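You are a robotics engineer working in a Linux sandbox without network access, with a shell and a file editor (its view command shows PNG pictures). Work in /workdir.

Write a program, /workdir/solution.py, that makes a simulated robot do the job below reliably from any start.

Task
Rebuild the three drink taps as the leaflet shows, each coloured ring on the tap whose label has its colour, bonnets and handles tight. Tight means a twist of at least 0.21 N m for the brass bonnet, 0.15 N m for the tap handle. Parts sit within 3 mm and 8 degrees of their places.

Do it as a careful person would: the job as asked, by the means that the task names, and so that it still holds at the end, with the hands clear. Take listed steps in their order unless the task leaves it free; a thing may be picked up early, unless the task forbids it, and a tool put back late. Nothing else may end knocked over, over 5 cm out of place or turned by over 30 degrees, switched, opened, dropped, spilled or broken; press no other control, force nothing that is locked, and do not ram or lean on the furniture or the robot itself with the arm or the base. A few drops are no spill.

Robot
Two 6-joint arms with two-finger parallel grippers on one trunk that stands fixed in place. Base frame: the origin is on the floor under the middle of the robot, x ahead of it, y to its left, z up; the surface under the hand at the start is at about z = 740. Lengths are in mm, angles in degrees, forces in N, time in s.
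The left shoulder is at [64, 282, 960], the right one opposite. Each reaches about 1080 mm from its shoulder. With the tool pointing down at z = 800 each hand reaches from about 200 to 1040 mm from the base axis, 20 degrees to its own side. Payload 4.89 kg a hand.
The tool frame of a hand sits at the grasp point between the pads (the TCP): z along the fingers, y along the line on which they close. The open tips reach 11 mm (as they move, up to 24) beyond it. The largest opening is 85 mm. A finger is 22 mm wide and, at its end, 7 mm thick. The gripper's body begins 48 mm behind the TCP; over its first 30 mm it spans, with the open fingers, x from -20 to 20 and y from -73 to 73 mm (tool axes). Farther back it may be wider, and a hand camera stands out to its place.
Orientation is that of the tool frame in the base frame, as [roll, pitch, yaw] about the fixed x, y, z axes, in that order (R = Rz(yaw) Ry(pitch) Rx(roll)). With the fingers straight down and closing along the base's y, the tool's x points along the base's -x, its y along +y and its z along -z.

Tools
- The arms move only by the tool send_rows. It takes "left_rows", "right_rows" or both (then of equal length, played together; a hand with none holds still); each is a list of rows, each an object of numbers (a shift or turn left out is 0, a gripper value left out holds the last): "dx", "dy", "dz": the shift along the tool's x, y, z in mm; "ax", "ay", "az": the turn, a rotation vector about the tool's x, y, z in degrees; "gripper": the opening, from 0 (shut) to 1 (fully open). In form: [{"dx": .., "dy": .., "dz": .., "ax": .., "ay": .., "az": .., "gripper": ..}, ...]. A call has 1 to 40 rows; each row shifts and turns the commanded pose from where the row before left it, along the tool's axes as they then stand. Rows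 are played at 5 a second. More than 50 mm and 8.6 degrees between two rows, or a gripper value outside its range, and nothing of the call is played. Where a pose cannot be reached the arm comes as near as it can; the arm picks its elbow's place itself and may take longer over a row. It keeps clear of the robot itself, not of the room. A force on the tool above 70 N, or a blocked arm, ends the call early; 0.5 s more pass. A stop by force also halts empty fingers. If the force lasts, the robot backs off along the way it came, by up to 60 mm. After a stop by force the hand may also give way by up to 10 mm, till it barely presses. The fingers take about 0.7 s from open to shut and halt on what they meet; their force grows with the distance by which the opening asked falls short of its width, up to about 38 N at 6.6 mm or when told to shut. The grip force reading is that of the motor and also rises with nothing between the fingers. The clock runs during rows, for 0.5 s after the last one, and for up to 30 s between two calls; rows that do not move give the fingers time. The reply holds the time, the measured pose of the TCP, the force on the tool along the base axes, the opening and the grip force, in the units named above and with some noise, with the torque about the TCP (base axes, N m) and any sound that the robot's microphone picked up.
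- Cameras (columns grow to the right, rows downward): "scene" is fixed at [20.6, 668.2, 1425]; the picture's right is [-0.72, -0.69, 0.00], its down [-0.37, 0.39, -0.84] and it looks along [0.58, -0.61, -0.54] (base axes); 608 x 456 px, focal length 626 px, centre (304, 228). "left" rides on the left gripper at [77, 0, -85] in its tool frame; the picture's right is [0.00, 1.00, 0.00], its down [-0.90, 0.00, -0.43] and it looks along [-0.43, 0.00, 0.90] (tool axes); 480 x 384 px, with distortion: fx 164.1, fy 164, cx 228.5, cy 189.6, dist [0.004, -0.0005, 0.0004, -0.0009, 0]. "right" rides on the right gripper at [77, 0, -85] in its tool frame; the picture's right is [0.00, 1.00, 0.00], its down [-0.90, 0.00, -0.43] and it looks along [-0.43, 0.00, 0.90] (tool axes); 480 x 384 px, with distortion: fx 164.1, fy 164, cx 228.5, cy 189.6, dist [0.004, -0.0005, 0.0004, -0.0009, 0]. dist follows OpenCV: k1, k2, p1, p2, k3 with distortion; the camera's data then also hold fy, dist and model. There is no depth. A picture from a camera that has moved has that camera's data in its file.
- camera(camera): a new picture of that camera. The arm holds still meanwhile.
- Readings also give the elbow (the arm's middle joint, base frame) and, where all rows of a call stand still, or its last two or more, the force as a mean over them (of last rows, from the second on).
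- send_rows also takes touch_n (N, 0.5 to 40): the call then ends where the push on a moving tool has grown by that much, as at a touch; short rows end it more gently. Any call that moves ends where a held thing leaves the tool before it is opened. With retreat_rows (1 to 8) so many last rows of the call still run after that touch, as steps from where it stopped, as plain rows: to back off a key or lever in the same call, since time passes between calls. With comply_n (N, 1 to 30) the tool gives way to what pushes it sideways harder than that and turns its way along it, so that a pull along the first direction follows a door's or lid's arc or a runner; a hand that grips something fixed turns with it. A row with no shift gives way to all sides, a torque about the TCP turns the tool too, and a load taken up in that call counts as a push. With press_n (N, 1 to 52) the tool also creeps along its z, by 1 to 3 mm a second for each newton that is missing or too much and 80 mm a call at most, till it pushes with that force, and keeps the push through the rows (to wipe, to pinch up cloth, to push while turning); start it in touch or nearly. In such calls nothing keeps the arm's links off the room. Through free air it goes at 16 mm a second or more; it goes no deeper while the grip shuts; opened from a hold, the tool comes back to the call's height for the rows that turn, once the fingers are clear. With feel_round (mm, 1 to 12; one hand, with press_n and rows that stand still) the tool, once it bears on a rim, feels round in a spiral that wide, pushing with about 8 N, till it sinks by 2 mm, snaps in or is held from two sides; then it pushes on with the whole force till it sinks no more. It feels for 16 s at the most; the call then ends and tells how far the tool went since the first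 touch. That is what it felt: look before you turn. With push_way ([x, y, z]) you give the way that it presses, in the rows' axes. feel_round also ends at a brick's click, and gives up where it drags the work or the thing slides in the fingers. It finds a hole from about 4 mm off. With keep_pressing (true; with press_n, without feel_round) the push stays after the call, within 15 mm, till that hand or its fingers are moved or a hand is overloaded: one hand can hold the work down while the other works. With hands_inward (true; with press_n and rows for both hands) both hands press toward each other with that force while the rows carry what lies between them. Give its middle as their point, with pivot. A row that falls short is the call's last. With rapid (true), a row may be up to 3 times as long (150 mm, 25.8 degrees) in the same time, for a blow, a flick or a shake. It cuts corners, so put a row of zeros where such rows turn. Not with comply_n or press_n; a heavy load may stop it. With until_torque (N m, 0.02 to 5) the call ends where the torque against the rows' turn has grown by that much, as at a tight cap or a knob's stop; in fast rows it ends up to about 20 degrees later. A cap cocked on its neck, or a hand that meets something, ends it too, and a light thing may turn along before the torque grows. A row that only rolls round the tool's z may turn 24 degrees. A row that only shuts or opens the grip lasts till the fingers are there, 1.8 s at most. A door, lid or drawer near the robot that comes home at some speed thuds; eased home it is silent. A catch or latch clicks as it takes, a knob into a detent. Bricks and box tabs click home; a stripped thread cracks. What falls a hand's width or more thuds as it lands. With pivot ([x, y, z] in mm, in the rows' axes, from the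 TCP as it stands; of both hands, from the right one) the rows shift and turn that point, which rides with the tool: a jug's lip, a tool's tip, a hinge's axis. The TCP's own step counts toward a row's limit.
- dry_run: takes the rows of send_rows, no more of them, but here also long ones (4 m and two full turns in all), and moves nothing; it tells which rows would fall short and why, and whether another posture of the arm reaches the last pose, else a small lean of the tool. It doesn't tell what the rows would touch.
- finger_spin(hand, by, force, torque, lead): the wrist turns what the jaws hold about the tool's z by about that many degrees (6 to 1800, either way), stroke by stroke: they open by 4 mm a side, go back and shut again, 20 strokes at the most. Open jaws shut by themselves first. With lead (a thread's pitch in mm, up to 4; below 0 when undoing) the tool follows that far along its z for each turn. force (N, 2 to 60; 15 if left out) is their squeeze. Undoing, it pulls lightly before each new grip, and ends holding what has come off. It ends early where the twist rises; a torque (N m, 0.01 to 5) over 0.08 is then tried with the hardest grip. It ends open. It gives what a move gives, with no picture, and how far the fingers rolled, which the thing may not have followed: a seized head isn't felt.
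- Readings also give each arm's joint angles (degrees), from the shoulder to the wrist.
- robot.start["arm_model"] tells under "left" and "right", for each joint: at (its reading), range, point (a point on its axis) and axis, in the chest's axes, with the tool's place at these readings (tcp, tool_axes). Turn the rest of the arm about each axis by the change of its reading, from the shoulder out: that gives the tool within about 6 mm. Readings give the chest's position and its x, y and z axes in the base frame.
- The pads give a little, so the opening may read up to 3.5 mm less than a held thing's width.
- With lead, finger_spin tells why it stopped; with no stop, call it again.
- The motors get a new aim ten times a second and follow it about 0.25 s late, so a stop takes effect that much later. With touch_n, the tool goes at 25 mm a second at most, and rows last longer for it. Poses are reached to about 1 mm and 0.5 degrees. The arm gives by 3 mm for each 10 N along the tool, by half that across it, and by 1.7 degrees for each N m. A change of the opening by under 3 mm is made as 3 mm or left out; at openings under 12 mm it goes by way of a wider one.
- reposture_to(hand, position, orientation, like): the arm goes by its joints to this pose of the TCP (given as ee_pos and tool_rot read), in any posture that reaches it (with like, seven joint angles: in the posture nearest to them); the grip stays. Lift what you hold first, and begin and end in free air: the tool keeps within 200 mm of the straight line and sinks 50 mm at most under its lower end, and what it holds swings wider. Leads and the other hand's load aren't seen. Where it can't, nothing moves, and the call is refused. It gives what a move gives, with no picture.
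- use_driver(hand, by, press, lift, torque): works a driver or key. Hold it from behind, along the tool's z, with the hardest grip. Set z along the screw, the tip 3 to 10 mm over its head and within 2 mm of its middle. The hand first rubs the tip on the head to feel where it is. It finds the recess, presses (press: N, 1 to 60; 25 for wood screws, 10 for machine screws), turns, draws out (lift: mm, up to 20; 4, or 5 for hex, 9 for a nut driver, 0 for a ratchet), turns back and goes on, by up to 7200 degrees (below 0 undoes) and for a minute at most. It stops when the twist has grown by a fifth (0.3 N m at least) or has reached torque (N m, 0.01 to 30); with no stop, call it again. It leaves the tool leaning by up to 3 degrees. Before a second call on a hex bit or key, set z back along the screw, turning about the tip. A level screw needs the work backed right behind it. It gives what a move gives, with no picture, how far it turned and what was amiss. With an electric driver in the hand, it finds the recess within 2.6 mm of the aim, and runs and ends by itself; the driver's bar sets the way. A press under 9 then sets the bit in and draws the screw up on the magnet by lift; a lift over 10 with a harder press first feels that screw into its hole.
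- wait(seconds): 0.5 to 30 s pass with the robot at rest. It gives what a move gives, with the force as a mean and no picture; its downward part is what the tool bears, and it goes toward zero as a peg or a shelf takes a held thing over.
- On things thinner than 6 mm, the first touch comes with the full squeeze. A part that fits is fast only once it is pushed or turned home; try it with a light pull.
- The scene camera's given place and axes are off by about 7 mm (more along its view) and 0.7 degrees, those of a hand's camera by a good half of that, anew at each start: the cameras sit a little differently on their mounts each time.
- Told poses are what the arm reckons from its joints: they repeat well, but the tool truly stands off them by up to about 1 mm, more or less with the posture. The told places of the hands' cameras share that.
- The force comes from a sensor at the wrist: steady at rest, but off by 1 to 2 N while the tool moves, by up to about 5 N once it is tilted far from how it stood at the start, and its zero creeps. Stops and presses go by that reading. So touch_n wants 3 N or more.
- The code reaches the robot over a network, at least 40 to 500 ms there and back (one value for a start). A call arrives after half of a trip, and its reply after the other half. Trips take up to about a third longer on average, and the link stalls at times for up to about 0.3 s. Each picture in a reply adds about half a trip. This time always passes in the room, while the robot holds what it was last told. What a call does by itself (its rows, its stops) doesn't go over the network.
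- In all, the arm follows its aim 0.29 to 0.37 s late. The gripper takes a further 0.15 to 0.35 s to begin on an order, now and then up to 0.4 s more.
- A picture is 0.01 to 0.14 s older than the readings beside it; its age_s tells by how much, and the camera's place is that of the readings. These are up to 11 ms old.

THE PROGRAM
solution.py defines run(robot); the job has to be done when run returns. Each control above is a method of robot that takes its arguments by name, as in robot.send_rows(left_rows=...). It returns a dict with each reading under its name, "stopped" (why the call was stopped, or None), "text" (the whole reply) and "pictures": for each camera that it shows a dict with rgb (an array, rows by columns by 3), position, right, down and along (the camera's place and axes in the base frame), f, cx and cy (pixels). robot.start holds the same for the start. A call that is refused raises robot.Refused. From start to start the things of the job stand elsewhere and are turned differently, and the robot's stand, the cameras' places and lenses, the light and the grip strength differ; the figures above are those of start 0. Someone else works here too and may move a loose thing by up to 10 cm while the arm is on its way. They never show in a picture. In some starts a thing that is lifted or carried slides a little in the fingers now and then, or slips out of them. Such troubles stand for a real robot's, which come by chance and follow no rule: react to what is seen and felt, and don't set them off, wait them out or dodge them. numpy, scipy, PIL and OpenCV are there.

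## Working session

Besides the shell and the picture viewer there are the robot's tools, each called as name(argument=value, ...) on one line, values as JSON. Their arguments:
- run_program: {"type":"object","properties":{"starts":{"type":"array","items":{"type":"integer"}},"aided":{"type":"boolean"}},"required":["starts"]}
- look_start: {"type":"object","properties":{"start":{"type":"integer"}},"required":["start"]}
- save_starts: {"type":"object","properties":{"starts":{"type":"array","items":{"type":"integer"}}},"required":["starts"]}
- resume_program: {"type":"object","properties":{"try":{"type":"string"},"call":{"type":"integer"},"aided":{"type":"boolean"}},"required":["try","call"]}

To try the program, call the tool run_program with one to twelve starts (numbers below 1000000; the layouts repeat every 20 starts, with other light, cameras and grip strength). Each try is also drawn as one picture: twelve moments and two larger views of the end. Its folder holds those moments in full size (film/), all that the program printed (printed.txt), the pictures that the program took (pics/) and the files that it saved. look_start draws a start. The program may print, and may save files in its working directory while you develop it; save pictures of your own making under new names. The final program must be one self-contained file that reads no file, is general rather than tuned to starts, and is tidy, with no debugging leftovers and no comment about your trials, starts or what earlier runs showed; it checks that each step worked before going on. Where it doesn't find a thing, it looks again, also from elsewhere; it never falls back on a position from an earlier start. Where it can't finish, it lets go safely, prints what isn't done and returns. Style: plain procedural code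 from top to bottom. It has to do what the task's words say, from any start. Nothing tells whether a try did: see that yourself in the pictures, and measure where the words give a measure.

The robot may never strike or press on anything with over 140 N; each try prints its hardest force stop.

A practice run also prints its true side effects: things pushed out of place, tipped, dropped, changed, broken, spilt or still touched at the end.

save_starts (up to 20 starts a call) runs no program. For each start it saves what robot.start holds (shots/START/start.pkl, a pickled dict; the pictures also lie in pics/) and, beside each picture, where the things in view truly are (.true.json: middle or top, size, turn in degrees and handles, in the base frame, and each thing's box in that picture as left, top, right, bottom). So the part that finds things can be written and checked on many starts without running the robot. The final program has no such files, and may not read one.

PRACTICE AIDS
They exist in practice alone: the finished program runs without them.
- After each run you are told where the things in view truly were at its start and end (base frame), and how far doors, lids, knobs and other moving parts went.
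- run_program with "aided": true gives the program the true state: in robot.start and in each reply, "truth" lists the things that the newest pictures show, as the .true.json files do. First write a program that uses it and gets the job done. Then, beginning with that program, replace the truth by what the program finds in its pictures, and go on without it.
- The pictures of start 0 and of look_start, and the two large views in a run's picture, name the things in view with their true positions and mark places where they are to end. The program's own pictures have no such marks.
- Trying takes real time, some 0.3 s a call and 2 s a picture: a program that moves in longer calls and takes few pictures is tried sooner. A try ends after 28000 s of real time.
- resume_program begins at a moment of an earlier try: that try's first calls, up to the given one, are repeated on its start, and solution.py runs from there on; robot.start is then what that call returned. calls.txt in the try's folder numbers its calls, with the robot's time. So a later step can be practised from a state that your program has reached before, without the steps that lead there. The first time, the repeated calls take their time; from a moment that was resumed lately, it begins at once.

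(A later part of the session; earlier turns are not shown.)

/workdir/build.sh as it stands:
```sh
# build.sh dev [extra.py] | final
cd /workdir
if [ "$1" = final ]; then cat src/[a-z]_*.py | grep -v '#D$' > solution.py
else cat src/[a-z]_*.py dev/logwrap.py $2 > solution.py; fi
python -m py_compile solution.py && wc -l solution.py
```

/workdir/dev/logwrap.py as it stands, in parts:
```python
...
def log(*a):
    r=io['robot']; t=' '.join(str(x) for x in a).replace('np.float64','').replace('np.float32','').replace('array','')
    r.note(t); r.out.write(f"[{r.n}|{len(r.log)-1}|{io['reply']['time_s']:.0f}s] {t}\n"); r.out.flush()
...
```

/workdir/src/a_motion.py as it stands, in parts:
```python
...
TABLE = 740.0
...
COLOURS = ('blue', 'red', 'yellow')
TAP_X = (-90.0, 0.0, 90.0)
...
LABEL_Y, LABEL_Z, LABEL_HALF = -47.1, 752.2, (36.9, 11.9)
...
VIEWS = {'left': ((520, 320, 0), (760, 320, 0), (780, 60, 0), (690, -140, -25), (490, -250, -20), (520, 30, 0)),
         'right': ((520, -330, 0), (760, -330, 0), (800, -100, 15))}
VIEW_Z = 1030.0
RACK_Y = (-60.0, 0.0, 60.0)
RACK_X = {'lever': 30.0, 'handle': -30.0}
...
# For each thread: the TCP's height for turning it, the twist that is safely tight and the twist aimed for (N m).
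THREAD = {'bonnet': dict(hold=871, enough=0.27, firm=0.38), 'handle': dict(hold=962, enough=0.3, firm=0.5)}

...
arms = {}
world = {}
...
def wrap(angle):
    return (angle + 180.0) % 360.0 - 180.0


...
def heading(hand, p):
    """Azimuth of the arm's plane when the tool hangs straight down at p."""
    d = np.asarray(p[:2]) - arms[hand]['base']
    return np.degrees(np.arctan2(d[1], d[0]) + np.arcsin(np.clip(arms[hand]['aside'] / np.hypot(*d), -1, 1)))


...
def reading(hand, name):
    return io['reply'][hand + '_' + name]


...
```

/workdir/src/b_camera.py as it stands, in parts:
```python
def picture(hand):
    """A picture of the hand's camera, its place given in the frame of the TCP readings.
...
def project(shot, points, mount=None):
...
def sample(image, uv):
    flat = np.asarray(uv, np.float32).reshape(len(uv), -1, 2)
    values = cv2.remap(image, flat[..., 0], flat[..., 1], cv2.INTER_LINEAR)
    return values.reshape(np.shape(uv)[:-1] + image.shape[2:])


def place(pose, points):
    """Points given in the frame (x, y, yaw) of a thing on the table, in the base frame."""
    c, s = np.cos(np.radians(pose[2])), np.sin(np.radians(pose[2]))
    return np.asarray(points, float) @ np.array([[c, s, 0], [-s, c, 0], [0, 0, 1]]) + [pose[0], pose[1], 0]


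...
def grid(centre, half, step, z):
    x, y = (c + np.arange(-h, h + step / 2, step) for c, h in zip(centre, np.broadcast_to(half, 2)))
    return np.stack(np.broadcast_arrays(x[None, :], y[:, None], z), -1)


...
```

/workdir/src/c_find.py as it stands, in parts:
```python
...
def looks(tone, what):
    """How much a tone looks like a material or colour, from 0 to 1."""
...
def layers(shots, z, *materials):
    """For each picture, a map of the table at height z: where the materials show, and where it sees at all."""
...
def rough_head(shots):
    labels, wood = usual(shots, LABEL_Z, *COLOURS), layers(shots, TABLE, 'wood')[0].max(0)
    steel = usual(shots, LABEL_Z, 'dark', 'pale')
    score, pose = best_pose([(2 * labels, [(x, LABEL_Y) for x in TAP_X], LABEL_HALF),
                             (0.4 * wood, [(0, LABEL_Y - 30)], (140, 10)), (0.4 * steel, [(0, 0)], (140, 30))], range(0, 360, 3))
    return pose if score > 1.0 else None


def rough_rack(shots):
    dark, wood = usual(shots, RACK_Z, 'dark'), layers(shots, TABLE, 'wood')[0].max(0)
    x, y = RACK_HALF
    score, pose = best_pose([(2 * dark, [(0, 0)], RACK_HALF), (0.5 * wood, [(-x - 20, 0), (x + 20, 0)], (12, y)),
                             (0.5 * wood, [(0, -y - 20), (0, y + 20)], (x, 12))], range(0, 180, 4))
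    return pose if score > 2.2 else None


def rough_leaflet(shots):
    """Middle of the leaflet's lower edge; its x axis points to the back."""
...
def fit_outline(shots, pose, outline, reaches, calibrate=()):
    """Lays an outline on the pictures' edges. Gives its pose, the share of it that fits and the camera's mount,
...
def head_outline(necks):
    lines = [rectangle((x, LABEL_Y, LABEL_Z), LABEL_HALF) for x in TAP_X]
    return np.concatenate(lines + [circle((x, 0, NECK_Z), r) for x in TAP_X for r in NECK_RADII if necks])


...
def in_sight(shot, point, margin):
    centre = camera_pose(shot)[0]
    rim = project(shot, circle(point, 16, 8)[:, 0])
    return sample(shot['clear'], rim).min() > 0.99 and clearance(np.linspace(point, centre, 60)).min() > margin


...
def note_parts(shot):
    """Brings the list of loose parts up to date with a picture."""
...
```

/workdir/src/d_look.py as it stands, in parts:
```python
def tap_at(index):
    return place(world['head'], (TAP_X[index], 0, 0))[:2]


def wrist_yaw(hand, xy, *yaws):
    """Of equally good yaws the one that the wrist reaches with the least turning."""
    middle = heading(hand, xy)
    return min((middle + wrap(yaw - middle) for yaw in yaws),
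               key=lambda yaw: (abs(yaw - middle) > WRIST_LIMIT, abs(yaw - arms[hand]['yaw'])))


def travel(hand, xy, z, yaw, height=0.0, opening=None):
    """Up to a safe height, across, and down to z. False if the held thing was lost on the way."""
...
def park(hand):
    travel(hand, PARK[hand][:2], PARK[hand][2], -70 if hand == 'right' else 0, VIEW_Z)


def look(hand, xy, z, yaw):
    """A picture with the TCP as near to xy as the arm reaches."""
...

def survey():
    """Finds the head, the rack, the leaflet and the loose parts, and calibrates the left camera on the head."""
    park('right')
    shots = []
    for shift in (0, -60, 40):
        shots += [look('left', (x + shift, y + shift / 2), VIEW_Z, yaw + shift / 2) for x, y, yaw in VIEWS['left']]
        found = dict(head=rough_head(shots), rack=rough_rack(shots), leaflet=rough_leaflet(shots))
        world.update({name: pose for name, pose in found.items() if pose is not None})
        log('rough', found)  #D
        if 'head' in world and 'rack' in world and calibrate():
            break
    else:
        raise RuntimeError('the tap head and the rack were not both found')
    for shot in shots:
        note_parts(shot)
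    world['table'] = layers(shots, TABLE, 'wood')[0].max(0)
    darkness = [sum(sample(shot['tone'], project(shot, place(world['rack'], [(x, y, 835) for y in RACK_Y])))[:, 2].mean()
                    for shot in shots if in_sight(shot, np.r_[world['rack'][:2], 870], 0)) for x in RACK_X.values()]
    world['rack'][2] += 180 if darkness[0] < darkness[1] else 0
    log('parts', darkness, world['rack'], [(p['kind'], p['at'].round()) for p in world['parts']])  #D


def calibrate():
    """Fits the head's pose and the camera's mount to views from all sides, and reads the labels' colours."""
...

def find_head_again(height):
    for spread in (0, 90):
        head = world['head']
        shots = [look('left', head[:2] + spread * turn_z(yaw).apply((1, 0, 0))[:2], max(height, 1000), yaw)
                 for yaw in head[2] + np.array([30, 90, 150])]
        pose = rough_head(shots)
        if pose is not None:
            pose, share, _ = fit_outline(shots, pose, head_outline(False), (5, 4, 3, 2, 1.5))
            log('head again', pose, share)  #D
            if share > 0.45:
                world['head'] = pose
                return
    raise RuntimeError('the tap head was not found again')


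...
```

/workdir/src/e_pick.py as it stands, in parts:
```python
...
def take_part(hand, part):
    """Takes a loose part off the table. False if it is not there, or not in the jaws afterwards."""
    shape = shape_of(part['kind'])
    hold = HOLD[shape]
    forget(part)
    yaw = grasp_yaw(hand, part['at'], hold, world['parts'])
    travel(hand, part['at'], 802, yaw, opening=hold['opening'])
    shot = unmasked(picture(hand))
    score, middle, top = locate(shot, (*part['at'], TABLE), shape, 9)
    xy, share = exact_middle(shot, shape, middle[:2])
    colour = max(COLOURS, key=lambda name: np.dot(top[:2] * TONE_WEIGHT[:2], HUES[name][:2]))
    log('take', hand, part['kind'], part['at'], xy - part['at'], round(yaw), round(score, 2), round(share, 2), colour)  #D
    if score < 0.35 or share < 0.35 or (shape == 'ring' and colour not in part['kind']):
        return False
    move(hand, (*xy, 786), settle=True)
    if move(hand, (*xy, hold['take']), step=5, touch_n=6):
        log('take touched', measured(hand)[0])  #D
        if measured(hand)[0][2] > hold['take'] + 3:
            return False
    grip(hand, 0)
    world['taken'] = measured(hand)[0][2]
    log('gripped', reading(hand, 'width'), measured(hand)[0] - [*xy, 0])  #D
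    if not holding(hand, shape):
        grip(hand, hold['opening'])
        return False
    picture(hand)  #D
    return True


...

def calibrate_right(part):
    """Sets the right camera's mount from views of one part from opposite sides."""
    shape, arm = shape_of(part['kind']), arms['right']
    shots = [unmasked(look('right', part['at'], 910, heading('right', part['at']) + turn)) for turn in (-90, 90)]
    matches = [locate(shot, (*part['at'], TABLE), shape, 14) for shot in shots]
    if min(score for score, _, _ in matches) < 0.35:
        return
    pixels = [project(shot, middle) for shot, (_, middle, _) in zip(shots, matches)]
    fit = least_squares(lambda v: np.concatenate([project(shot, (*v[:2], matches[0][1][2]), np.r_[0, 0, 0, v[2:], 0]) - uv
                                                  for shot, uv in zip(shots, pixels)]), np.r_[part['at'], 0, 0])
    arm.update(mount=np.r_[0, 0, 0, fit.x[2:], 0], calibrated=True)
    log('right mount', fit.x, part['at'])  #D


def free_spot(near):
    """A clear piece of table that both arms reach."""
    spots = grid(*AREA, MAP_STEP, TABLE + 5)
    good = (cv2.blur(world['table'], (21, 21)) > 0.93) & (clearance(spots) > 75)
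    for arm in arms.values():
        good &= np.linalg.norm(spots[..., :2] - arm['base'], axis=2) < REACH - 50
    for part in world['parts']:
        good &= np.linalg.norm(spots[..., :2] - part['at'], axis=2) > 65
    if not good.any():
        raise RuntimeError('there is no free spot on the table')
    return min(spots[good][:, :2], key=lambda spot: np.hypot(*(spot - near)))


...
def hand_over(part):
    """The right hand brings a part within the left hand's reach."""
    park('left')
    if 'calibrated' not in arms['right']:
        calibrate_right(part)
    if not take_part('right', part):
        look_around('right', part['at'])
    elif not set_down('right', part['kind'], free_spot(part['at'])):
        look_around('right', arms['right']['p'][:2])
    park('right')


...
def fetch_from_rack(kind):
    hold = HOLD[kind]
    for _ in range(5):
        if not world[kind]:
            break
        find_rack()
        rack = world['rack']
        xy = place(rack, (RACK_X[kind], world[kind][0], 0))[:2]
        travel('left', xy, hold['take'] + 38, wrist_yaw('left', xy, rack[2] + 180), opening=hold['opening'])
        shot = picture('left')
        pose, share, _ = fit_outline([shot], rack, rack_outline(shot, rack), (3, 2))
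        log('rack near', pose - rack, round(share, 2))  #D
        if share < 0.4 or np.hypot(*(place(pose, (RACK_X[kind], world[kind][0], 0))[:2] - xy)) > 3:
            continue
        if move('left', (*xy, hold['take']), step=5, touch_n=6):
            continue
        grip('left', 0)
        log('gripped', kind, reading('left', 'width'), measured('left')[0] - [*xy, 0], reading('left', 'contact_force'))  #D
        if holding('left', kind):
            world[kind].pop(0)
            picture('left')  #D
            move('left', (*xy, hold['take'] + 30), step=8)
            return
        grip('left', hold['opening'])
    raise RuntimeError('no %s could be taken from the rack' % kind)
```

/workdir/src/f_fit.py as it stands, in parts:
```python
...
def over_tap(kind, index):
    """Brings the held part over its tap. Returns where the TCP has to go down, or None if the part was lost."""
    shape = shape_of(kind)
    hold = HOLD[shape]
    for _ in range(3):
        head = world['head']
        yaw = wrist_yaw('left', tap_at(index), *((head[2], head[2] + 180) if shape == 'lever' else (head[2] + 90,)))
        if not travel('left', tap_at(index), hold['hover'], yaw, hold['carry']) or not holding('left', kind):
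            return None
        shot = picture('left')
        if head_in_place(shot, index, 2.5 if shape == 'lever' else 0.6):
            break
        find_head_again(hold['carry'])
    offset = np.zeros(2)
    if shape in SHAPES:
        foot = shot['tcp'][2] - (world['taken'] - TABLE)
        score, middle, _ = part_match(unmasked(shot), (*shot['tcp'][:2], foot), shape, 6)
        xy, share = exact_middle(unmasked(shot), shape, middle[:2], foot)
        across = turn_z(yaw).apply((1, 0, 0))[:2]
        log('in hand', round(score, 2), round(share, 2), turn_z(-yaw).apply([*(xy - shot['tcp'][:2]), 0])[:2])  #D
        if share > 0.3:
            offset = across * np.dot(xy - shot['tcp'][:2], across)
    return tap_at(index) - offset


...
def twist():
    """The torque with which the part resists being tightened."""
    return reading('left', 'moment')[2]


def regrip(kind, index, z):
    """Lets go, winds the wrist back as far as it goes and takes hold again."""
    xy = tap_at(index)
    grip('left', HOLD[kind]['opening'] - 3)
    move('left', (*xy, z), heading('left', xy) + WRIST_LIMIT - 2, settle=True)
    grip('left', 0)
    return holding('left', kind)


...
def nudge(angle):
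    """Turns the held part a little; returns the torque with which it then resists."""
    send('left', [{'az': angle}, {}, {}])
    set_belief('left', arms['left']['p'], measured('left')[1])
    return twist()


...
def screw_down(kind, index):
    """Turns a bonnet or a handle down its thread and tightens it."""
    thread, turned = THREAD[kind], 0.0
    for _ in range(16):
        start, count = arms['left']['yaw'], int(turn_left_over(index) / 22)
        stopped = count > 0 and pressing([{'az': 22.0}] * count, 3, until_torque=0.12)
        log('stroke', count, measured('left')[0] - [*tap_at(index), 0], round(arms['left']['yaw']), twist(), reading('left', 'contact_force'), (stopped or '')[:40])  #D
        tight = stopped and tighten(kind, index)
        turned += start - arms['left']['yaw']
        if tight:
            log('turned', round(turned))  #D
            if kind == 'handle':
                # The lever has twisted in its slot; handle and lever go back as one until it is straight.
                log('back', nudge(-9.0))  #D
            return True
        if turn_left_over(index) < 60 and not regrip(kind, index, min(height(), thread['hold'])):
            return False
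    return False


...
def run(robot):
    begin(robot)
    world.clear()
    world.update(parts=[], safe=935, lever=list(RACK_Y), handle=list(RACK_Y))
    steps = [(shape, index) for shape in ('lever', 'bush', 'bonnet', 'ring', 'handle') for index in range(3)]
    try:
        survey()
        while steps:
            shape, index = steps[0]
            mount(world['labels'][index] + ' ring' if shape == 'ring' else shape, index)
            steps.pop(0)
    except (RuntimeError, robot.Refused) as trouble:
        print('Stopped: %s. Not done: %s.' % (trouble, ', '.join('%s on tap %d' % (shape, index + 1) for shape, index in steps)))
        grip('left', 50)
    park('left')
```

```bash
cd /workdir && cp -r src src_v1 && python - <<'EOF'
import re
def sub(f,a,b):
    s=open(f).read(); assert s.count(a)==1,(f,a,s.count(a)); open(f,'w').write(s.replace(a,b))
f='src/d_look.py'
s=open(f).read()
i=s.index('def survey'); j=s.index('def find_head_again')
s=s[:i]+'''def calibrate(hand):
    """Fits a camera's mount and the head's pose to views from all sides. Gives the pose, or None, and the higher views."""
    arm, head = arms[hand], world['head']
    middle = heading(hand, head)
    yaws = sorted(middle + wrap(head[2] + 90 * k - middle) for k in range(4))
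    high = [look(hand, tap_at(1), 960, yaw) for yaw in yaws]
    low = []
    for index, k in ((2, 3), (0, 3), (0, 2), (2, 1), (1, 0), (0, 1)):
        travel(hand, tap_at(index), 925, wrist_yaw(hand, tap_at(index), yaws[k]), opening=85)
        low.append(picture(hand))
    head, share, arm['mount'] = fit_outline(high, head, head_outline(False), (8, 6, 5, 4, 3), range(3, 6))
    head, share, arm['mount'] = fit_outline(high + low, head, head_outline(True), (3, 3, 2, 1.5, 1.5), range(6))
    log('calibrated' if hand == 'left' else 'right calibrated', head, share, arm['mount'])  #D
    if share < 0.55:
        arm['mount'] = np.zeros(6)
        return None, high
    return head, high


def read_labels(shots):
    """The labels' colours, tap by tap."""
    cover = {}
    for (index, x), colour, shot in itertools.product(enumerate(TAP_X), COLOURS, shots):
        uv = project(shot, place(world['head'], grid((x, LABEL_Y), LABEL_HALF, 2, LABEL_Z)))
        share = (looks(sample(shot['tone'], uv), colour) * sample(shot['clear'], uv)).mean()
        cover[index, colour] = cover.get((index, colour), 0) + share
    return max(itertools.permutations(COLOURS), key=lambda order: sum(cover[pair] for pair in enumerate(order)))


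def survey():
    """Finds the head, the rack, the leaflet and the loose parts, and calibrates both hand cameras on the head."""
    park('right')
    shots = []
    for shift in (0, -60, 40):
        shots += [look('left', (x + shift, y + shift / 2), VIEW_Z, yaw + shift / 2) for x, y, yaw in VIEWS['left']]
        found = dict(head=rough_head(shots), rack=rough_rack(shots), leaflet=rough_leaflet(shots))
        world.update({name: pose for name, pose in found.items() if pose is not None})
        log('rough', found)  #D
        head, close = calibrate('left') if 'head' in world and 'rack' in world else (None, None)
        if head is not None:
            break
    else:
        raise RuntimeError('the tap head and the rack were not both found')
    world.update(head=head, table=layers(shots, TABLE, 'wood')[0].max(0))
    world['labels'] = read_labels(close)
    for shot in shots:
        note_parts(shot)
    darkness = [sum(sample(shot['tone'], project(shot, place(world['rack'], [(x, y, 835) for y in RACK_Y])))[:, 2].mean()
                    for shot in shots if in_sight(shot, np.r_[world['rack'][:2], 870], 0)) for x in RACK_X.values()]
    world['rack'][2] += 180 if darkness[0] < darkness[1] else 0
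    log('parts', world['labels'], darkness, world['rack'], [(p['kind'], p['at'].round()) for p in world['parts']])  #D
    park('left')
    calibrate('right')
    park('right')


def head_in_place(shot, index, frontal):
    """Checks the head against a picture taken over a tap; a view of all the labels also follows a small shift."""
    fits = [fit_outline([shot], world['head'], head_outline(False), reaches) for reaches in ((1.5, 1.2), (4, 2, 1.5))]
    pose, share, _ = fits[int(fits[1][1] > fits[0][1] + 0.1)]
    shift = np.hypot(*(place(pose, (TAP_X[index], 0, 0))[:2] - tap_at(index)))
    log('head', index, round(share, 2), place(pose, (TAP_X[index], 0, 0))[:2] - tap_at(index))  #D
    if frontal and share > 0.7 and shift > 0.6:
        world['head'] = pose
        return True
    return share > 0.5 and shift < 2


'''+s[j:]
open(f,'w').write(s)
f='src/e_pick.py'
s=open(f).read()
i=s.index('def calibrate_right'); j=s.index('def free_spot')
open(f,'w').write(s[:i]+s[j:])
sub(f,"""    if 'calibrated' not in arms['right']:
        calibrate_right(part)
""","")
sub(f,"if score < 0.35 or share < 0.35 or (shape","if score < (0.35 if share > 0.35 else 0.6) or (shape")
sub(f,"[:2] - xy)) > 3:","[:2] - xy)) > 4:")
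f='src/f_fit.py'
sub(f,"head_in_place(shot, index, 2.5 if shape == 'lever' else 0.6)","head_in_place(shot, index, shape != 'lever')")
sub(f,"""    return reading('left', 'moment')[2]
""","""    return round(reading('left', 'moment')[2] - world['idle twist'], 2)
""")
sub(f,"""WRIST_LIMIT - 2, settle=True)
""","""WRIST_LIMIT - 2, settle=True)
    world['idle twist'] = reading('left', 'moment')[2]
    log('idle', world['idle twist'])  #D
""")
sub(f,"nudge(-9.0)","nudge(-8.0)")
sub(f,"world.update(parts=[], safe=935,","world.update({'idle twist': 0.0}, parts=[], safe=935,")
sub('src/a_motion.py',"enough=0.3, firm=0.5","enough=0.24, firm=0.32")
EOF
sh build.sh dev
```

```text
961 solution.py
```

run_program(starts=[136,137,138,139,132,200,201,202,203,204,205,206], aided=true)

```text
start 136: the program ran to its end; ended at 1101 s after 592 calls; force stops 0; side effects: none; picture: runs/026_start136/film.png
truly, at the start (base frame, mm): tap head middle [686.0, 33.0, 796.0], turned -104.0 degrees; tap lever middle [582.0, 245.0, 777.0], turned -61.0 degrees; nylon bush middle [644.0, -228.0, 744.0], turned 99.0 degrees; blue ring middle [722.0, -170.0, 747.0], turned 22.0 degrees; tap lever middle [634.0, 274.0, 777.0], turned -61.0 degrees; nylon bush middle [839.0, -16.0, 744.0], turned 84.0 degrees; red ring middle [797.0, -162.0, 747.0], turned -44.0 degrees; tap lever middle [686.0, 304.0, 777.0], turned -61.0 degrees; nylon bush middle [564.0, -213.0, 744.0], turned 177.0 degrees; yellow ring middle [528.0, -145.0, 747.0], turned -92.0 degrees; brass bonnet middle [542.0, -12.0, 750.0], turned 179.0 degrees; tap handle middle [552.0, 297.0, 810.0], turned 119.0 degrees; brass bonnet middle [729.0, -237.0, 750.0], turned -25.0 degrees; tap handle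 middle [604.0, 326.0, 810.0], turned 119.0 degrees; brass bonnet middle [592.0, -163.0, 750.0], turned 90.0 degrees; tap handle middle [657.0, 356.0, 810.0], turned 119.0 degrees
truly, at the end (base frame, mm): tap head middle [685.0, 34.0, 796.0], turned -104.0 degrees; blue ring middle [687.0, 126.0, 872.0], turned 14.0 degrees; red ring middle [665.0, 39.0, 872.0], turned -59.0 degrees; yellow ring middle [644.0, -48.0, 872.0], turned -91.0 degrees; brass bonnet middle [687.0, 126.0, 854.0], turned -179.0 degrees; tap handle middle [687.0, 126.0, 925.0], turned -50.0 degrees; brass bonnet middle [644.0, -49.0, 854.0], turned -43.0 degrees; tap handle middle [665.0, 39.0, 925.0], turned -52.0 degrees; brass bonnet middle [665.0, 38.0, 854.0], turned 83.0 degrees; tap handle middle [644.0, -49.0, 925.0], turned -49.0 degrees; catch cup middle [615.0, 610.0, 769.0], turned -90.0 degrees

start 137: the program ran to its end; ended at 594 s after 336 calls; force stops 0; side effects: none; picture: runs/026_start137/film.png
truly, at the start (base frame, mm): tap head middle [610.0, 47.0, 796.0], turned -98.0 degrees; tap lever middle [657.0, 257.0, 777.0], turned -75.0 degrees; nylon bush middle [735.0, -123.0, 744.0], turned 4.0 degrees; blue ring middle [559.0, -138.0, 747.0], turned -76.0 degrees; tap lever middle [715.0, 273.0, 777.0], turned -75.0 degrees; nylon bush middle [396.0, -277.0, 744.0], turned 15.0 degrees; red ring middle [644.0, -158.0, 747.0], turned -147.0 degrees; tap lever middle [773.0, 289.0, 777.0], turned -75.0 degrees; nylon bush middle [480.0, -237.0, 744.0], turned 120.0 degrees; yellow ring middle [413.0, 74.0, 747.0], turned 78.0 degrees; brass bonnet middle [550.0, -283.0, 750.0], turned 68.0 degrees; tap handle middle [641.0, 315.0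, 810.0], turned 105.0 degrees; brass bonnet middle [489.0, 239.0, 750.0], turned -68.0 degrees; tap handle middle [699.0, 331.0, 810.0], turned 105.0 degrees; brass bonnet middle [630.0, -306.0, 750.0], turned 66.0 degrees; tap handle middle [757.0, 347.0, 810.0], turned 105.0 degrees
truly, at the end (base frame, mm): tap head middle [609.0, 47.0, 796.0], turned -98.0 degrees; tap lever middle [601.0, 139.0, 860.0], turned -98.0 degrees; nylon bush middle [577.0, -39.0, 856.0], turned 7.0 degrees; blue ring middle [559.0, -138.0, 747.0], turned -76.0 degrees; tap lever middle [589.0, 50.0, 860.0], turned -98.0 degrees; red ring middle [644.0, -158.0, 747.0], turned -147.0 degrees; tap lever middle [577.0, -39.0, 861.0], turned -93.0 degrees; yellow ring middle [413.0, 74.0, 747.0], turned 78.0 degrees; brass bonnet middle [589.0, 50.0, 854.0], turned 62.0 degrees; tap handle middle [641.0, 315.0, 810.0], turned 105.0 degrees; brass bonnet middle [601.0, 139.0, 854.0], turned -76.0 degrees; tap handle middle [699.0, 331.0, 810.0], turned 105.0 degrees; brass bonnet middle [617.0, -35.0, 854.0], turned 97.0 degrees; tap handle middle [757.0, 347.0, 810.0], turned 105.0 degrees
Stopped: the bonnet did not go onto its tap. Not done: bonnet on tap 3, ring on tap 1, ring on tap 2, ring on tap 3, handle on tap 1, handle on tap 2, handle on tap 3.

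start 138: the program ran to its end; ended at 1038 s after 538 calls; force stops 0; side effects: none; picture: runs/026_start138/film.png
truly, at the start (base frame, mm): tap head middle [621.0, 74.0, 796.0], turned -87.0 degrees; tap lever middle [592.0, 345.0, 777.0], turned -68.0 degrees; nylon bush middle [751.0, -269.0, 744.0], turned 47.0 degrees; blue ring middle [742.0, -89.0, 747.0], turned -42.0 degrees; tap lever middle [648.0, 368.0, 777.0], turned -68.0 degrees; nylon bush middle [421.0, -128.0, 744.0], turned -101.0 degrees; red ring middle [472.0, 42.0, 747.0], turned -129.0 degrees; tap lever middle [703.0, 391.0, 777.0], turned -68.0 degrees; nylon bush middle [669.0, -298.0, 744.0], turned 82.0 degrees; yellow ring middle [452.0, -283.0, 747.0], turned 138.0 degrees; brass bonnet middle [544.0, -143.0, 750.0], turned -116.0 degrees; tap handle middle [570.0, 401.0, 810.0], turned 112.0 degrees; brass bonnet middle [470.0, -67.0, 750.0], turned -31.0 degrees; tap handle middle [625.0, 423.0, 810.0], turned 112.0 degrees; brass bonnet middle [385.0, 121.0, 750.0], turned 60.0 degrees; tap handle middle [680.0, 446.0, 810.0], turned 112.0 degrees
truly, at the end (base frame, mm): tap head middle [619.0, 74.0, 796.0], turned -86.0 degrees; blue ring middle [593.0, 162.0, 872.0], turned -163.0 degrees; red ring middle [599.0, 72.0, 872.0], turned -132.0 degrees; yellow ring middle [605.0, -17.0, 872.0], turned 138.0 degrees; brass bonnet middle [605.0, -18.0, 854.0], turned -117.0 degrees; tap handle middle [593.0, 162.0, 925.0], turned -30.0 degrees; brass bonnet middle [599.0, 72.0, 854.0], turned -36.0 degrees; tap handle middle [599.0, 72.0, 925.0], turned -34.0 degrees; brass bonnet middle [593.0, 162.0, 854.0], turned -38.0 degrees; tap handle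 middle [605.0, -17.0, 925.0], turned -34.0 degrees; drying rack middle [636.0, 396.0, 758.0], turned -68.0 degrees

start 139: the program ran to its end; ended at 923 s after 529 calls; force stops 0; side effects: none; picture: runs/026_start139/film.png
truly, at the start (base frame, mm): tap head middle [645.0, 147.0, 796.0], turned -93.0 degrees; tap lever middle [596.0, 366.0, 777.0], turned -72.0 degrees; nylon bush middle [596.0, -175.0, 744.0], turned 97.0 degrees; blue ring middle [765.0, 12.0, 747.0], turned -12.0 degrees; tap lever middle [653.0, 385.0, 777.0], turned -72.0 degrees; nylon bush middle [701.0, -59.0, 744.0], turned -36.0 degrees; red ring middle [696.0, -123.0, 747.0], turned 45.0 degrees; tap lever middle [710.0, 403.0, 777.0], turned -72.0 degrees; nylon bush middle [521.0, 47.0, 744.0], turned 79.0 degrees; yellow ring middle [536.0, -179.0, 747.0], turned -24.0 degrees; brass bonnet middle [697.0, -241.0, 750.0], turned -54.0 degrees; tap handle middle [577.0, 424.0, 810.0], turned 108.0 degrees; brass bonnet middle [552.0, -67.0, 750.0], turned 176.0 degrees; tap handle middle [634.0, 442.0, 810.0], turned 108.0 degrees; brass bonnet middle [504.0, 199.0, 750.0], turned -177.0 degrees; tap handle middle [692.0, 460.0, 810.0], turned 108.0 degrees
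truly, at the end (base frame, mm): tap head middle [643.0, 147.0, 796.0], turned -92.0 degrees; blue ring middle [627.0, 239.0, 872.0], turned 167.0 degrees; red ring middle [623.0, 148.0, 872.0], turned 44.0 degrees; yellow ring middle [620.0, 59.0, 872.0], turned -26.0 degrees; brass bonnet middle [620.0, 58.0, 854.0], turned -63.0 degrees; tap handle middle [627.0, 238.0, 925.0], turned -41.0 degrees; brass bonnet middle [623.0, 148.0, 854.0], turned 137.0 degrees; tap handle middle [623.0, 148.0, 925.0], turned -38.0 degrees; brass bonnet middle [627.0, 238.0, 854.0], turned 173.0 degrees; tap handle middle [619.0, 58.0, 925.0], turned -40.0 degrees; drying rack middle [644.0, 413.0, 758.0], turned -72.0 degrees

start 132: the program ran to its end; ended at 746 s after 430 calls; force stops 0; side effects: tp ring2 on the floor; picture: runs/026_start132/film.png
truly, at the start (base frame, mm): tap head middle [516.0, 8.0, 796.0], turned 168.0 degrees; tap lever middle [606.0, 255.0, 777.0], turned -56.0 degrees; nylon bush middle [716.0, -103.0, 744.0], turned 148.0 degrees; blue ring middle [394.0, -269.0, 747.0], turned 23.0 degrees; tap lever middle [656.0, 289.0, 777.0], turned -56.0 degrees; nylon bush middle [445.0, -223.0, 744.0], turned 57.0 degrees; red ring middle [736.0, -38.0, 747.0], turned -167.0 degrees; tap lever middle [705.0, 323.0, 777.0], turned -56.0 degrees; nylon bush middle [708.0, 129.0, 744.0], turned 96.0 degrees; yellow ring middle [663.0, -195.0, 747.0], turned 162.0 degrees; brass bonnet middle [602.0, -220.0, 750.0], turned -174.0 degrees; tap handle middle [572.0, 305.0, 810.0], turned 124.0 degrees; brass bonnet middle [671.0, -286.0, 750.0], turned -140.0 degrees; tap handle middle [622.0, 339.0, 810.0], turned 124.0 degrees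; brass bonnet middle [468.0, -291.0, 750.0], turned -88.0 degrees; tap handle middle [672.0, 373.0, 810.0], turned 124.0 degrees
truly, at the end (base frame, mm): tap head middle [516.0, 9.0, 796.0], turned 168.0 degrees; tap lever middle [609.0, 9.0, 860.0], turned 168.0 degrees; blue ring middle [609.0, 9.0, 872.0], turned 24.0 degrees; tap lever middle [521.0, 29.0, 860.0], turned 168.0 degrees; red ring middle [521.0, 30.0, 872.0], turned -174.0 degrees; tap lever middle [433.0, 48.0, 860.0], turned 173.0 degrees; brass bonnet middle [521.0, 28.0, 854.0], turned -164.0 degrees; brass bonnet middle [433.0, 48.0, 854.0], turned 121.0 degrees; tap handle middle [622.0, 339.0, 810.0], turned 124.0 degrees; brass bonnet middle [609.0, 9.0, 854.0], turned -101.0 degrees; tap handle middle [672.0, 373.0, 810.0], turned 124.0 degrees
Stopped: no yellow ring was found. Not done: ring on tap 3, handle on tap 1, handle on tap 2, handle on tap 3.

start 200: the program ran to its end; ended at 1038 s after 575 calls; force stops 0; side effects: none; picture: runs/026_start200/film.png
truly, at the start (base frame, mm): tap head middle [653.0, 103.0, 796.0], turned -86.0 degrees; tap lever middle [584.0, 330.0, 777.0], turned -81.0 degrees; nylon bush middle [580.0, -323.0, 744.0], turned -110.0 degrees; blue ring middle [441.0, 145.0, 747.0], turned 56.0 degrees; tap lever middle [643.0, 340.0, 777.0], turned -81.0 degrees; nylon bush middle [714.0, -236.0, 744.0], turned 24.0 degrees; red ring middle [688.0, -85.0, 747.0], turned -43.0 degrees; tap lever middle [703.0, 349.0, 777.0], turned -81.0 degrees; nylon bush middle [530.0, 78.0, 744.0], turned -54.0 degrees; yellow ring middle [598.0, -109.0, 747.0], turned 36.0 degrees; brass bonnet middle [529.0, -66.0, 750.0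], turned -173.0 degrees; tap handle middle [575.0, 389.0, 810.0], turned 99.0 degrees; brass bonnet middle [720.0, -292.0, 750.0], turned 48.0 degrees; tap handle middle [634.0, 399.0, 810.0], turned 99.0 degrees; brass bonnet middle [542.0, -137.0, 750.0], turned -3.0 degrees; tap handle middle [693.0, 409.0, 810.0], turned 99.0 degrees
truly, at the end (base frame, mm): tap head middle [652.0, 103.0, 796.0], turned -86.0 degrees; blue ring middle [626.0, 191.0, 872.0], turned 59.0 degrees; red ring middle [632.0, 101.0, 872.0], turned -125.0 degrees; yellow ring middle [638.0, 11.0, 872.0], turned 35.0 degrees; brass bonnet middle [627.0, 191.0, 854.0], turned 179.0 degrees; tap handle middle [626.0, 191.0, 925.0], turned -22.0 degrees; brass bonnet middle [638.0, 12.0, 854.0], turned 44.0 degrees; tap handle middle [632.0, 102.0, 925.0], turned -24.0 degrees; brass bonnet middle [633.0, 101.0, 854.0], turned -7.0 degrees; tap handle middle [638.0, 11.0, 925.0], turned -39.0 degrees; drying rack middle [639.0, 369.0, 758.0], turned -81.0 degrees

start 201: the program ran to its end; ended at 1063 s after 613 calls; force stops 0; side effects: none; picture: runs/026_start201/film.png
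truly, at the start (base frame, mm): tap head middle [584.0, 62.0, 796.0], turned -13.0 degrees; tap lever middle [675.0, 244.0, 777.0], turned -74.0 degrees; nylon bush middle [823.0, 7.0, 744.0], turned 172.0 degrees; blue ring middle [594.0, -376.0, 747.0], turned -20.0 degrees; tap lever middle [732.0, 261.0, 777.0], turned -74.0 degrees; nylon bush middle [771.0, -279.0, 744.0], turned 47.0 degrees; red ring middle [557.0, -227.0, 747.0], turned -128.0 degrees; tap lever middle [790.0, 278.0, 777.0], turned -74.0 degrees; nylon bush middle [717.0, -239.0, 744.0], turned 24.0 degrees; yellow ring middle [584.0, -110.0, 747.0], turned 57.0 degrees; brass bonnet middle [501.0, -303.0, 750.0], turned -174.0 degrees; tap handle middle [658.0, 302.0, 810.0], turned 106.0 degrees; brass bonnet middle [721.0, -102.0, 750.0], turned 36.0 degrees; tap handle middle [716.0, 319.0, 810.0], turned 106.0 degrees; brass bonnet middle [805.0, -87.0, 750.0], turned 65.0 degrees; tap handle middle [773.0, 335.0, 810.0], turned 106.0 degrees
truly, at the end (base frame, mm): tap head middle [584.0, 63.0, 796.0], turned -13.0 degrees; blue ring middle [492.0, 63.0, 872.0], turned -94.0 degrees; red ring middle [580.0, 44.0, 872.0], turned -131.0 degrees; yellow ring middle [668.0, 23.0, 872.0], turned 59.0 degrees; brass bonnet middle [580.0, 43.0, 854.0], turned -179.0 degrees; tap handle middle [492.0, 63.0, 925.0], turned 50.0 degrees; brass bonnet middle [492.0, 64.0, 854.0], turned 29.0 degrees; tap handle middle [580.0, 43.0, 925.0], turned 37.0 degrees; brass bonnet middle [668.0, 23.0, 854.0], turned 139.0 degrees; tap handle middle [668.0, 23.0, 925.0], turned 37.0 degrees

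start 202: the program ran to its end; ended at 1072 s after 572 calls; force stops 0; side effects: none; picture: runs/026_start202/film.png
truly, at the start (base frame, mm): tap head middle [635.0, -20.0, 796.0], turned -78.0 degrees; tap lever middle [622.0, 333.0, 777.0], turned -122.0 degrees; nylon bush middle [473.0, 204.0, 744.0], turned -179.0 degrees; blue ring middle [479.0, 29.0, 747.0], turned 59.0 degrees; tap lever middle [673.0, 301.0, 777.0], turned -122.0 degrees; nylon bush middle [701.0, -319.0, 744.0], turned -59.0 degrees; red ring middle [523.0, -288.0, 747.0], turned 30.0 degrees; tap lever middle [724.0, 268.0, 777.0], turned -122.0 degrees; nylon bush middle [631.0, -258.0, 744.0], turned -102.0 degrees; yellow ring middle [736.0, -217.0, 747.0], turned 78.0 degrees; brass bonnet middle [377.0, -8.0, 750.0], turned -176.0 degrees; tap handle middle [655.0, 383.0, 810.0], turned 58.0 degrees; brass bonnet middle [478.0, -129.0, 750.0], turned 6.0 degrees; tap handle middle [705.0, 351.0, 810.0], turned 58.0 degrees; brass bonnet middle [379.0, -89.0, 750.0], turned 178.0 degrees; tap handle middle [756.0, 319.0, 810.0], turned 58.0 degrees
truly, at the end (base frame, mm): tap head middle [635.0, -20.0, 796.0], turned -78.0 degrees; blue ring middle [596.0, 64.0, 872.0], turned 61.0 degrees; red ring middle [615.0, -24.0, 872.0], turned 33.0 degrees; yellow ring middle [634.0, -112.0, 872.0], turned 89.0 degrees; brass bonnet middle [596.0, 64.0, 854.0], turned 176.0 degrees; tap handle middle [596.0, 64.0, 925.0], turned -25.0 degrees; brass bonnet middle [634.0, -112.0, 854.0], turned -1.0 degrees; tap handle middle [615.0, -24.0, 925.0], turned -16.0 degrees; brass bonnet middle [615.0, -24.0, 854.0], turned -178.0 degrees; tap handle middle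 [634.0, -112.0, 925.0], turned -22.0 degrees; catch cup middle [515.0, 610.0, 769.0], turned -90.0 degrees; grind collar middle [595.0, 655.0, 755.0], turned 90.0 degrees

start 203: the program ran to its end; ended at 1306 s after 610 calls; force stops 0; side effects: none; picture: runs/026_start203/film.png
truly, at the start (base frame, mm): tap head middle [493.0, -49.0, 796.0], turned -175.0 degrees; tap lever middle [624.0, 250.0, 777.0], turned -73.0 degrees; nylon bush middle [674.0, 39.0, 744.0], turned 163.0 degrees; blue ring middle [640.0, -284.0, 747.0], turned 84.0 degrees; tap lever middle [681.0, 267.0, 777.0], turned -73.0 degrees; nylon bush middle [724.0, -2.0, 744.0], turned -68.0 degrees; red ring middle [567.0, -284.0, 747.0], turned -140.0 degrees; tap lever middle [739.0, 285.0, 777.0], turned -73.0 degrees; nylon bush middle [713.0, -178.0, 744.0], turned 52.0 degrees; yellow ring middle [690.0, -282.0, 747.0], turned 123.0 degrees; brass bonnet middle [600.0, -208.0, 750.0], turned -104.0 degrees; tap handle middle [607.0, 307.0, 810.0], turned 107.0 degrees; brass bonnet middle [652.0, -349.0, 750.0], turned -94.0 degrees; tap handle middle [664.0, 325.0, 810.0], turned 107.0 degrees; brass bonnet middle [465.0, -325.0, 750.0], turned 21.0 degrees; tap handle middle [721.0, 342.0, 810.0], turned 107.0 degrees
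truly, at the end (base frame, mm): tap head middle [493.0, -48.0, 796.0], turned -175.0 degrees; blue ring middle [581.0, -19.0, 872.0], turned 14.0 degrees; red ring middle [491.0, -28.0, 872.0], turned 172.0 degrees; yellow ring middle [402.0, -37.0, 872.0], turned 90.0 degrees; brass bonnet middle [581.0, -20.0, 854.0], turned -54.0 degrees; tap handle middle [581.0, -20.0, 925.0], turned -126.0 degrees; brass bonnet middle [402.0, -37.0, 854.0], turned -139.0 degrees; tap handle middle [491.0, -28.0, 925.0], turned -121.0 degrees; brass bonnet middle [491.0, -28.0, 854.0], turned 16.0 degrees; tap handle middle [402.0, -37.0, 925.0], turned -121.0 degrees; catch cup middle [515.0, 560.0, 769.0], turned -90.0 degrees; thumb nut middle [515.0, 640.0, 747.0], turned 90.0 degrees; grind collar middle [595.0, 605.0, 755.0], turned 90.0 degrees; ring burr middle [590.0, 705.0, 754.0], turned -90.0 degrees

start 204: the program ran to its end; ended at 1025 s after 533 calls; force stops 0; side effects: none; picture: runs/026_start204/film.png
truly, at the start (base frame, mm): tap head middle [591.0, 26.0, 796.0], turned 79.0 degrees; tap lever middle [479.0, 277.0, 777.0], turned -112.0 degrees; nylon bush middle [447.0, 123.0, 744.0], turned -179.0 degrees; blue ring middle [639.0, -165.0, 747.0], turned 17.0 degrees; tap lever middle [534.0, 254.0, 777.0], turned -112.0 degrees; nylon bush middle [584.0, -257.0, 744.0], turned 81.0 degrees; red ring middle [431.0, -109.0, 747.0], turned -113.0 degrees; tap lever middle [590.0, 232.0, 777.0], turned -112.0 degrees; nylon bush middle [799.0, 73.0, 744.0], turned 88.0 degrees; yellow ring middle [701.0, -167.0, 747.0], turned 2.0 degrees; brass bonnet middle [360.0, -143.0, 750.0], turned 81.0 degrees; tap handle middle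 [502.0, 333.0, 810.0], turned 68.0 degrees; brass bonnet middle [519.0, -229.0, 750.0], turned 150.0 degrees; tap handle middle [557.0, 310.0, 810.0], turned 68.0 degrees; brass bonnet middle [522.0, -287.0, 750.0], turned 151.0 degrees; tap handle middle [613.0, 287.0, 810.0], turned 68.0 degrees
truly, at the end (base frame, mm): tap head middle [591.0, 26.0, 796.0], turned 79.0 degrees; blue ring middle [594.0, -66.0, 872.0], turned -77.0 degrees; red ring middle [611.0, 23.0, 872.0], turned 74.0 degrees; yellow ring middle [628.0, 111.0, 872.0], turned -138.0 degrees; brass bonnet middle [594.0, -66.0, 854.0], turned 61.0 degrees; tap handle middle [594.0, -66.0, 925.0], turned 131.0 degrees; brass bonnet middle [611.0, 23.0, 854.0], turned 89.0 degrees; tap handle middle [611.0, 23.0, 925.0], turned 130.0 degrees; brass bonnet middle [628.0, 111.0, 854.0], turned 159.0 degrees; tap handle middle [627.0, 111.0, 925.0], turned 129.0 degrees; catch cup middle [515.0, 610.0, 769.0], turned -90.0 degrees; thumb nut middle [515.0, 690.0, 747.0], turned 90.0 degrees; grind collar middle [595.0, 655.0, 755.0], turned 90.0 degrees; drying rack middle [546.0, 282.0, 758.0], turned -112.0 degrees

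start 205: the program ran to its end; ended at 808 s after 450 calls; force stops 0; side effects: none; picture: runs/026_start205/film.png
truly, at the start (base frame, mm): tap head middle [594.0, 61.0, 796.0], turned -92.0 degrees; tap lever middle [600.0, 312.0, 777.0], turned -88.0 degrees; nylon bush middle [374.0, 6.0, 744.0], turned -81.0 degrees; blue ring middle [394.0, -68.0, 747.0], turned 84.0 degrees; tap lever middle [660.0, 314.0, 777.0], turned -88.0 degrees; nylon bush middle [530.0, -136.0, 744.0], turned 149.0 degrees; red ring middle [620.0, -192.0, 747.0], turned 149.0 degrees; tap lever middle [720.0, 315.0, 777.0], turned -88.0 degrees; nylon bush middle [742.0, -15.0, 744.0], turned 49.0 degrees; yellow ring middle [727.0, -386.0, 747.0], turned 100.0 degrees; brass bonnet middle [384.0, -301.0, 750.0], turned 53.0 degrees; tap handle middle [598.0, 372.0, 810.0], turned 92.0 degrees; brass bonnet middle [441.0, 17.0, 750.0], turned -97.0 degrees; tap handle middle [658.0, 374.0, 810.0], turned 92.0 degrees; brass bonnet middle [722.0, -283.0, 750.0], turned -159.0 degrees; tap handle middle [718.0, 375.0, 810.0], turned 92.0 degrees
truly, at the end (base frame, mm): tap head middle [594.0, 61.0, 796.0], turned -92.0 degrees; tap lever middle [573.0, 62.0, 860.0], turned -92.0 degrees; red ring middle [573.0, 62.0, 872.0], turned 150.0 degrees; tap lever middle [571.0, -28.0, 860.0], turned -92.0 degrees; yellow ring middle [593.0, -370.0, 751.0], turned 141.0 degrees; brass bonnet middle [574.0, 62.0, 854.0], turned 46.0 degrees; tap handle middle [598.0, 372.0, 810.0], turned 92.0 degrees; brass bonnet middle [576.0, 152.0, 854.0], turned -104.0 degrees; tap handle middle [658.0, 374.0, 810.0], turned 92.0 degrees; brass bonnet middle [571.0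, -28.0, 854.0], turned -167.0 degrees; tap handle middle [718.0, 375.0, 810.0], turned 92.0 degrees; catch cup middle [515.0, 610.0, 769.0], turned -90.0 degrees; grind collar middle [595.0, 655.0, 755.0], turned 90.0 degrees
Stopped: no yellow ring was found. Not done: ring on tap 3, handle on tap 1, handle on tap 2, handle on tap 3.

start 206: the program ran to its end; ended at 1111 s after 557 calls; force stops 0; side effects: none; picture: runs/026_start206/film.png
truly, at the start (base frame, mm): tap head middle [647.0, -12.0, 796.0], turned -103.0 degrees; tap lever middle [562.0, 229.0, 777.0], turned -69.0 degrees; nylon bush middle [735.0, -216.0, 744.0], turned 95.0 degrees; blue ring middle [471.0, -267.0, 747.0], turned 113.0 degrees; tap lever middle [618.0, 250.0, 777.0], turned -69.0 degrees; nylon bush middle [389.0, -158.0, 744.0], turned -107.0 degrees; red ring middle [480.0, -72.0, 747.0], turned 61.0 degrees; tap lever middle [674.0, 272.0, 777.0], turned -69.0 degrees; nylon bush middle [451.0, -149.0, 744.0], turned 68.0 degrees; yellow ring middle [369.0, -99.0, 747.0], turned -131.0 degrees; brass bonnet middle [648.0, -307.0, 750.0], turned 37.0 degrees; tap handle middle [541.0, 285.0, 810.0], turned 111.0 degrees; brass bonnet middle [665.0, -396.0, 750.0], turned 110.0 degrees; tap handle middle [597.0, 306.0, 810.0], turned 111.0 degrees; brass bonnet middle [557.0, -296.0, 750.0], turned -68.0 degrees; tap handle middle [653.0, 328.0, 810.0], turned 111.0 degrees
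truly, at the end (base frame, mm): tap head middle [646.0, -12.0, 796.0], turned -103.0 degrees; blue ring middle [647.0, 81.0, 872.0], turned 115.0 degrees; red ring middle [627.0, -7.0, 872.0], turned 60.0 degrees; yellow ring middle [606.0, -95.0, 872.0], turned -133.0 degrees; brass bonnet middle [627.0, -7.0, 854.0], turned 19.0 degrees; tap handle middle [647.0, 81.0, 925.0], turned -38.0 degrees; brass bonnet middle [607.0, -95.0, 854.0], turned 91.0 degrees; tap handle middle [627.0, -7.0, 925.0], turned -52.0 degrees; brass bonnet middle [647.0, 81.0, 854.0], turned -88.0 degrees; tap handle middle [607.0, -95.0, 925.0], turned -53.0 degrees; catch cup middle [515.0, 560.0, 769.0], turned -90.0 degrees; thumb nut middle [515.0, 640.0, 747.0], turned 90.0 degrees; grind collar middle [595.0, 605.0, 755.0], turned 90.0 degrees; ring burr middle [590.0, 705.0, 754.0], turned -90.0 degrees
```

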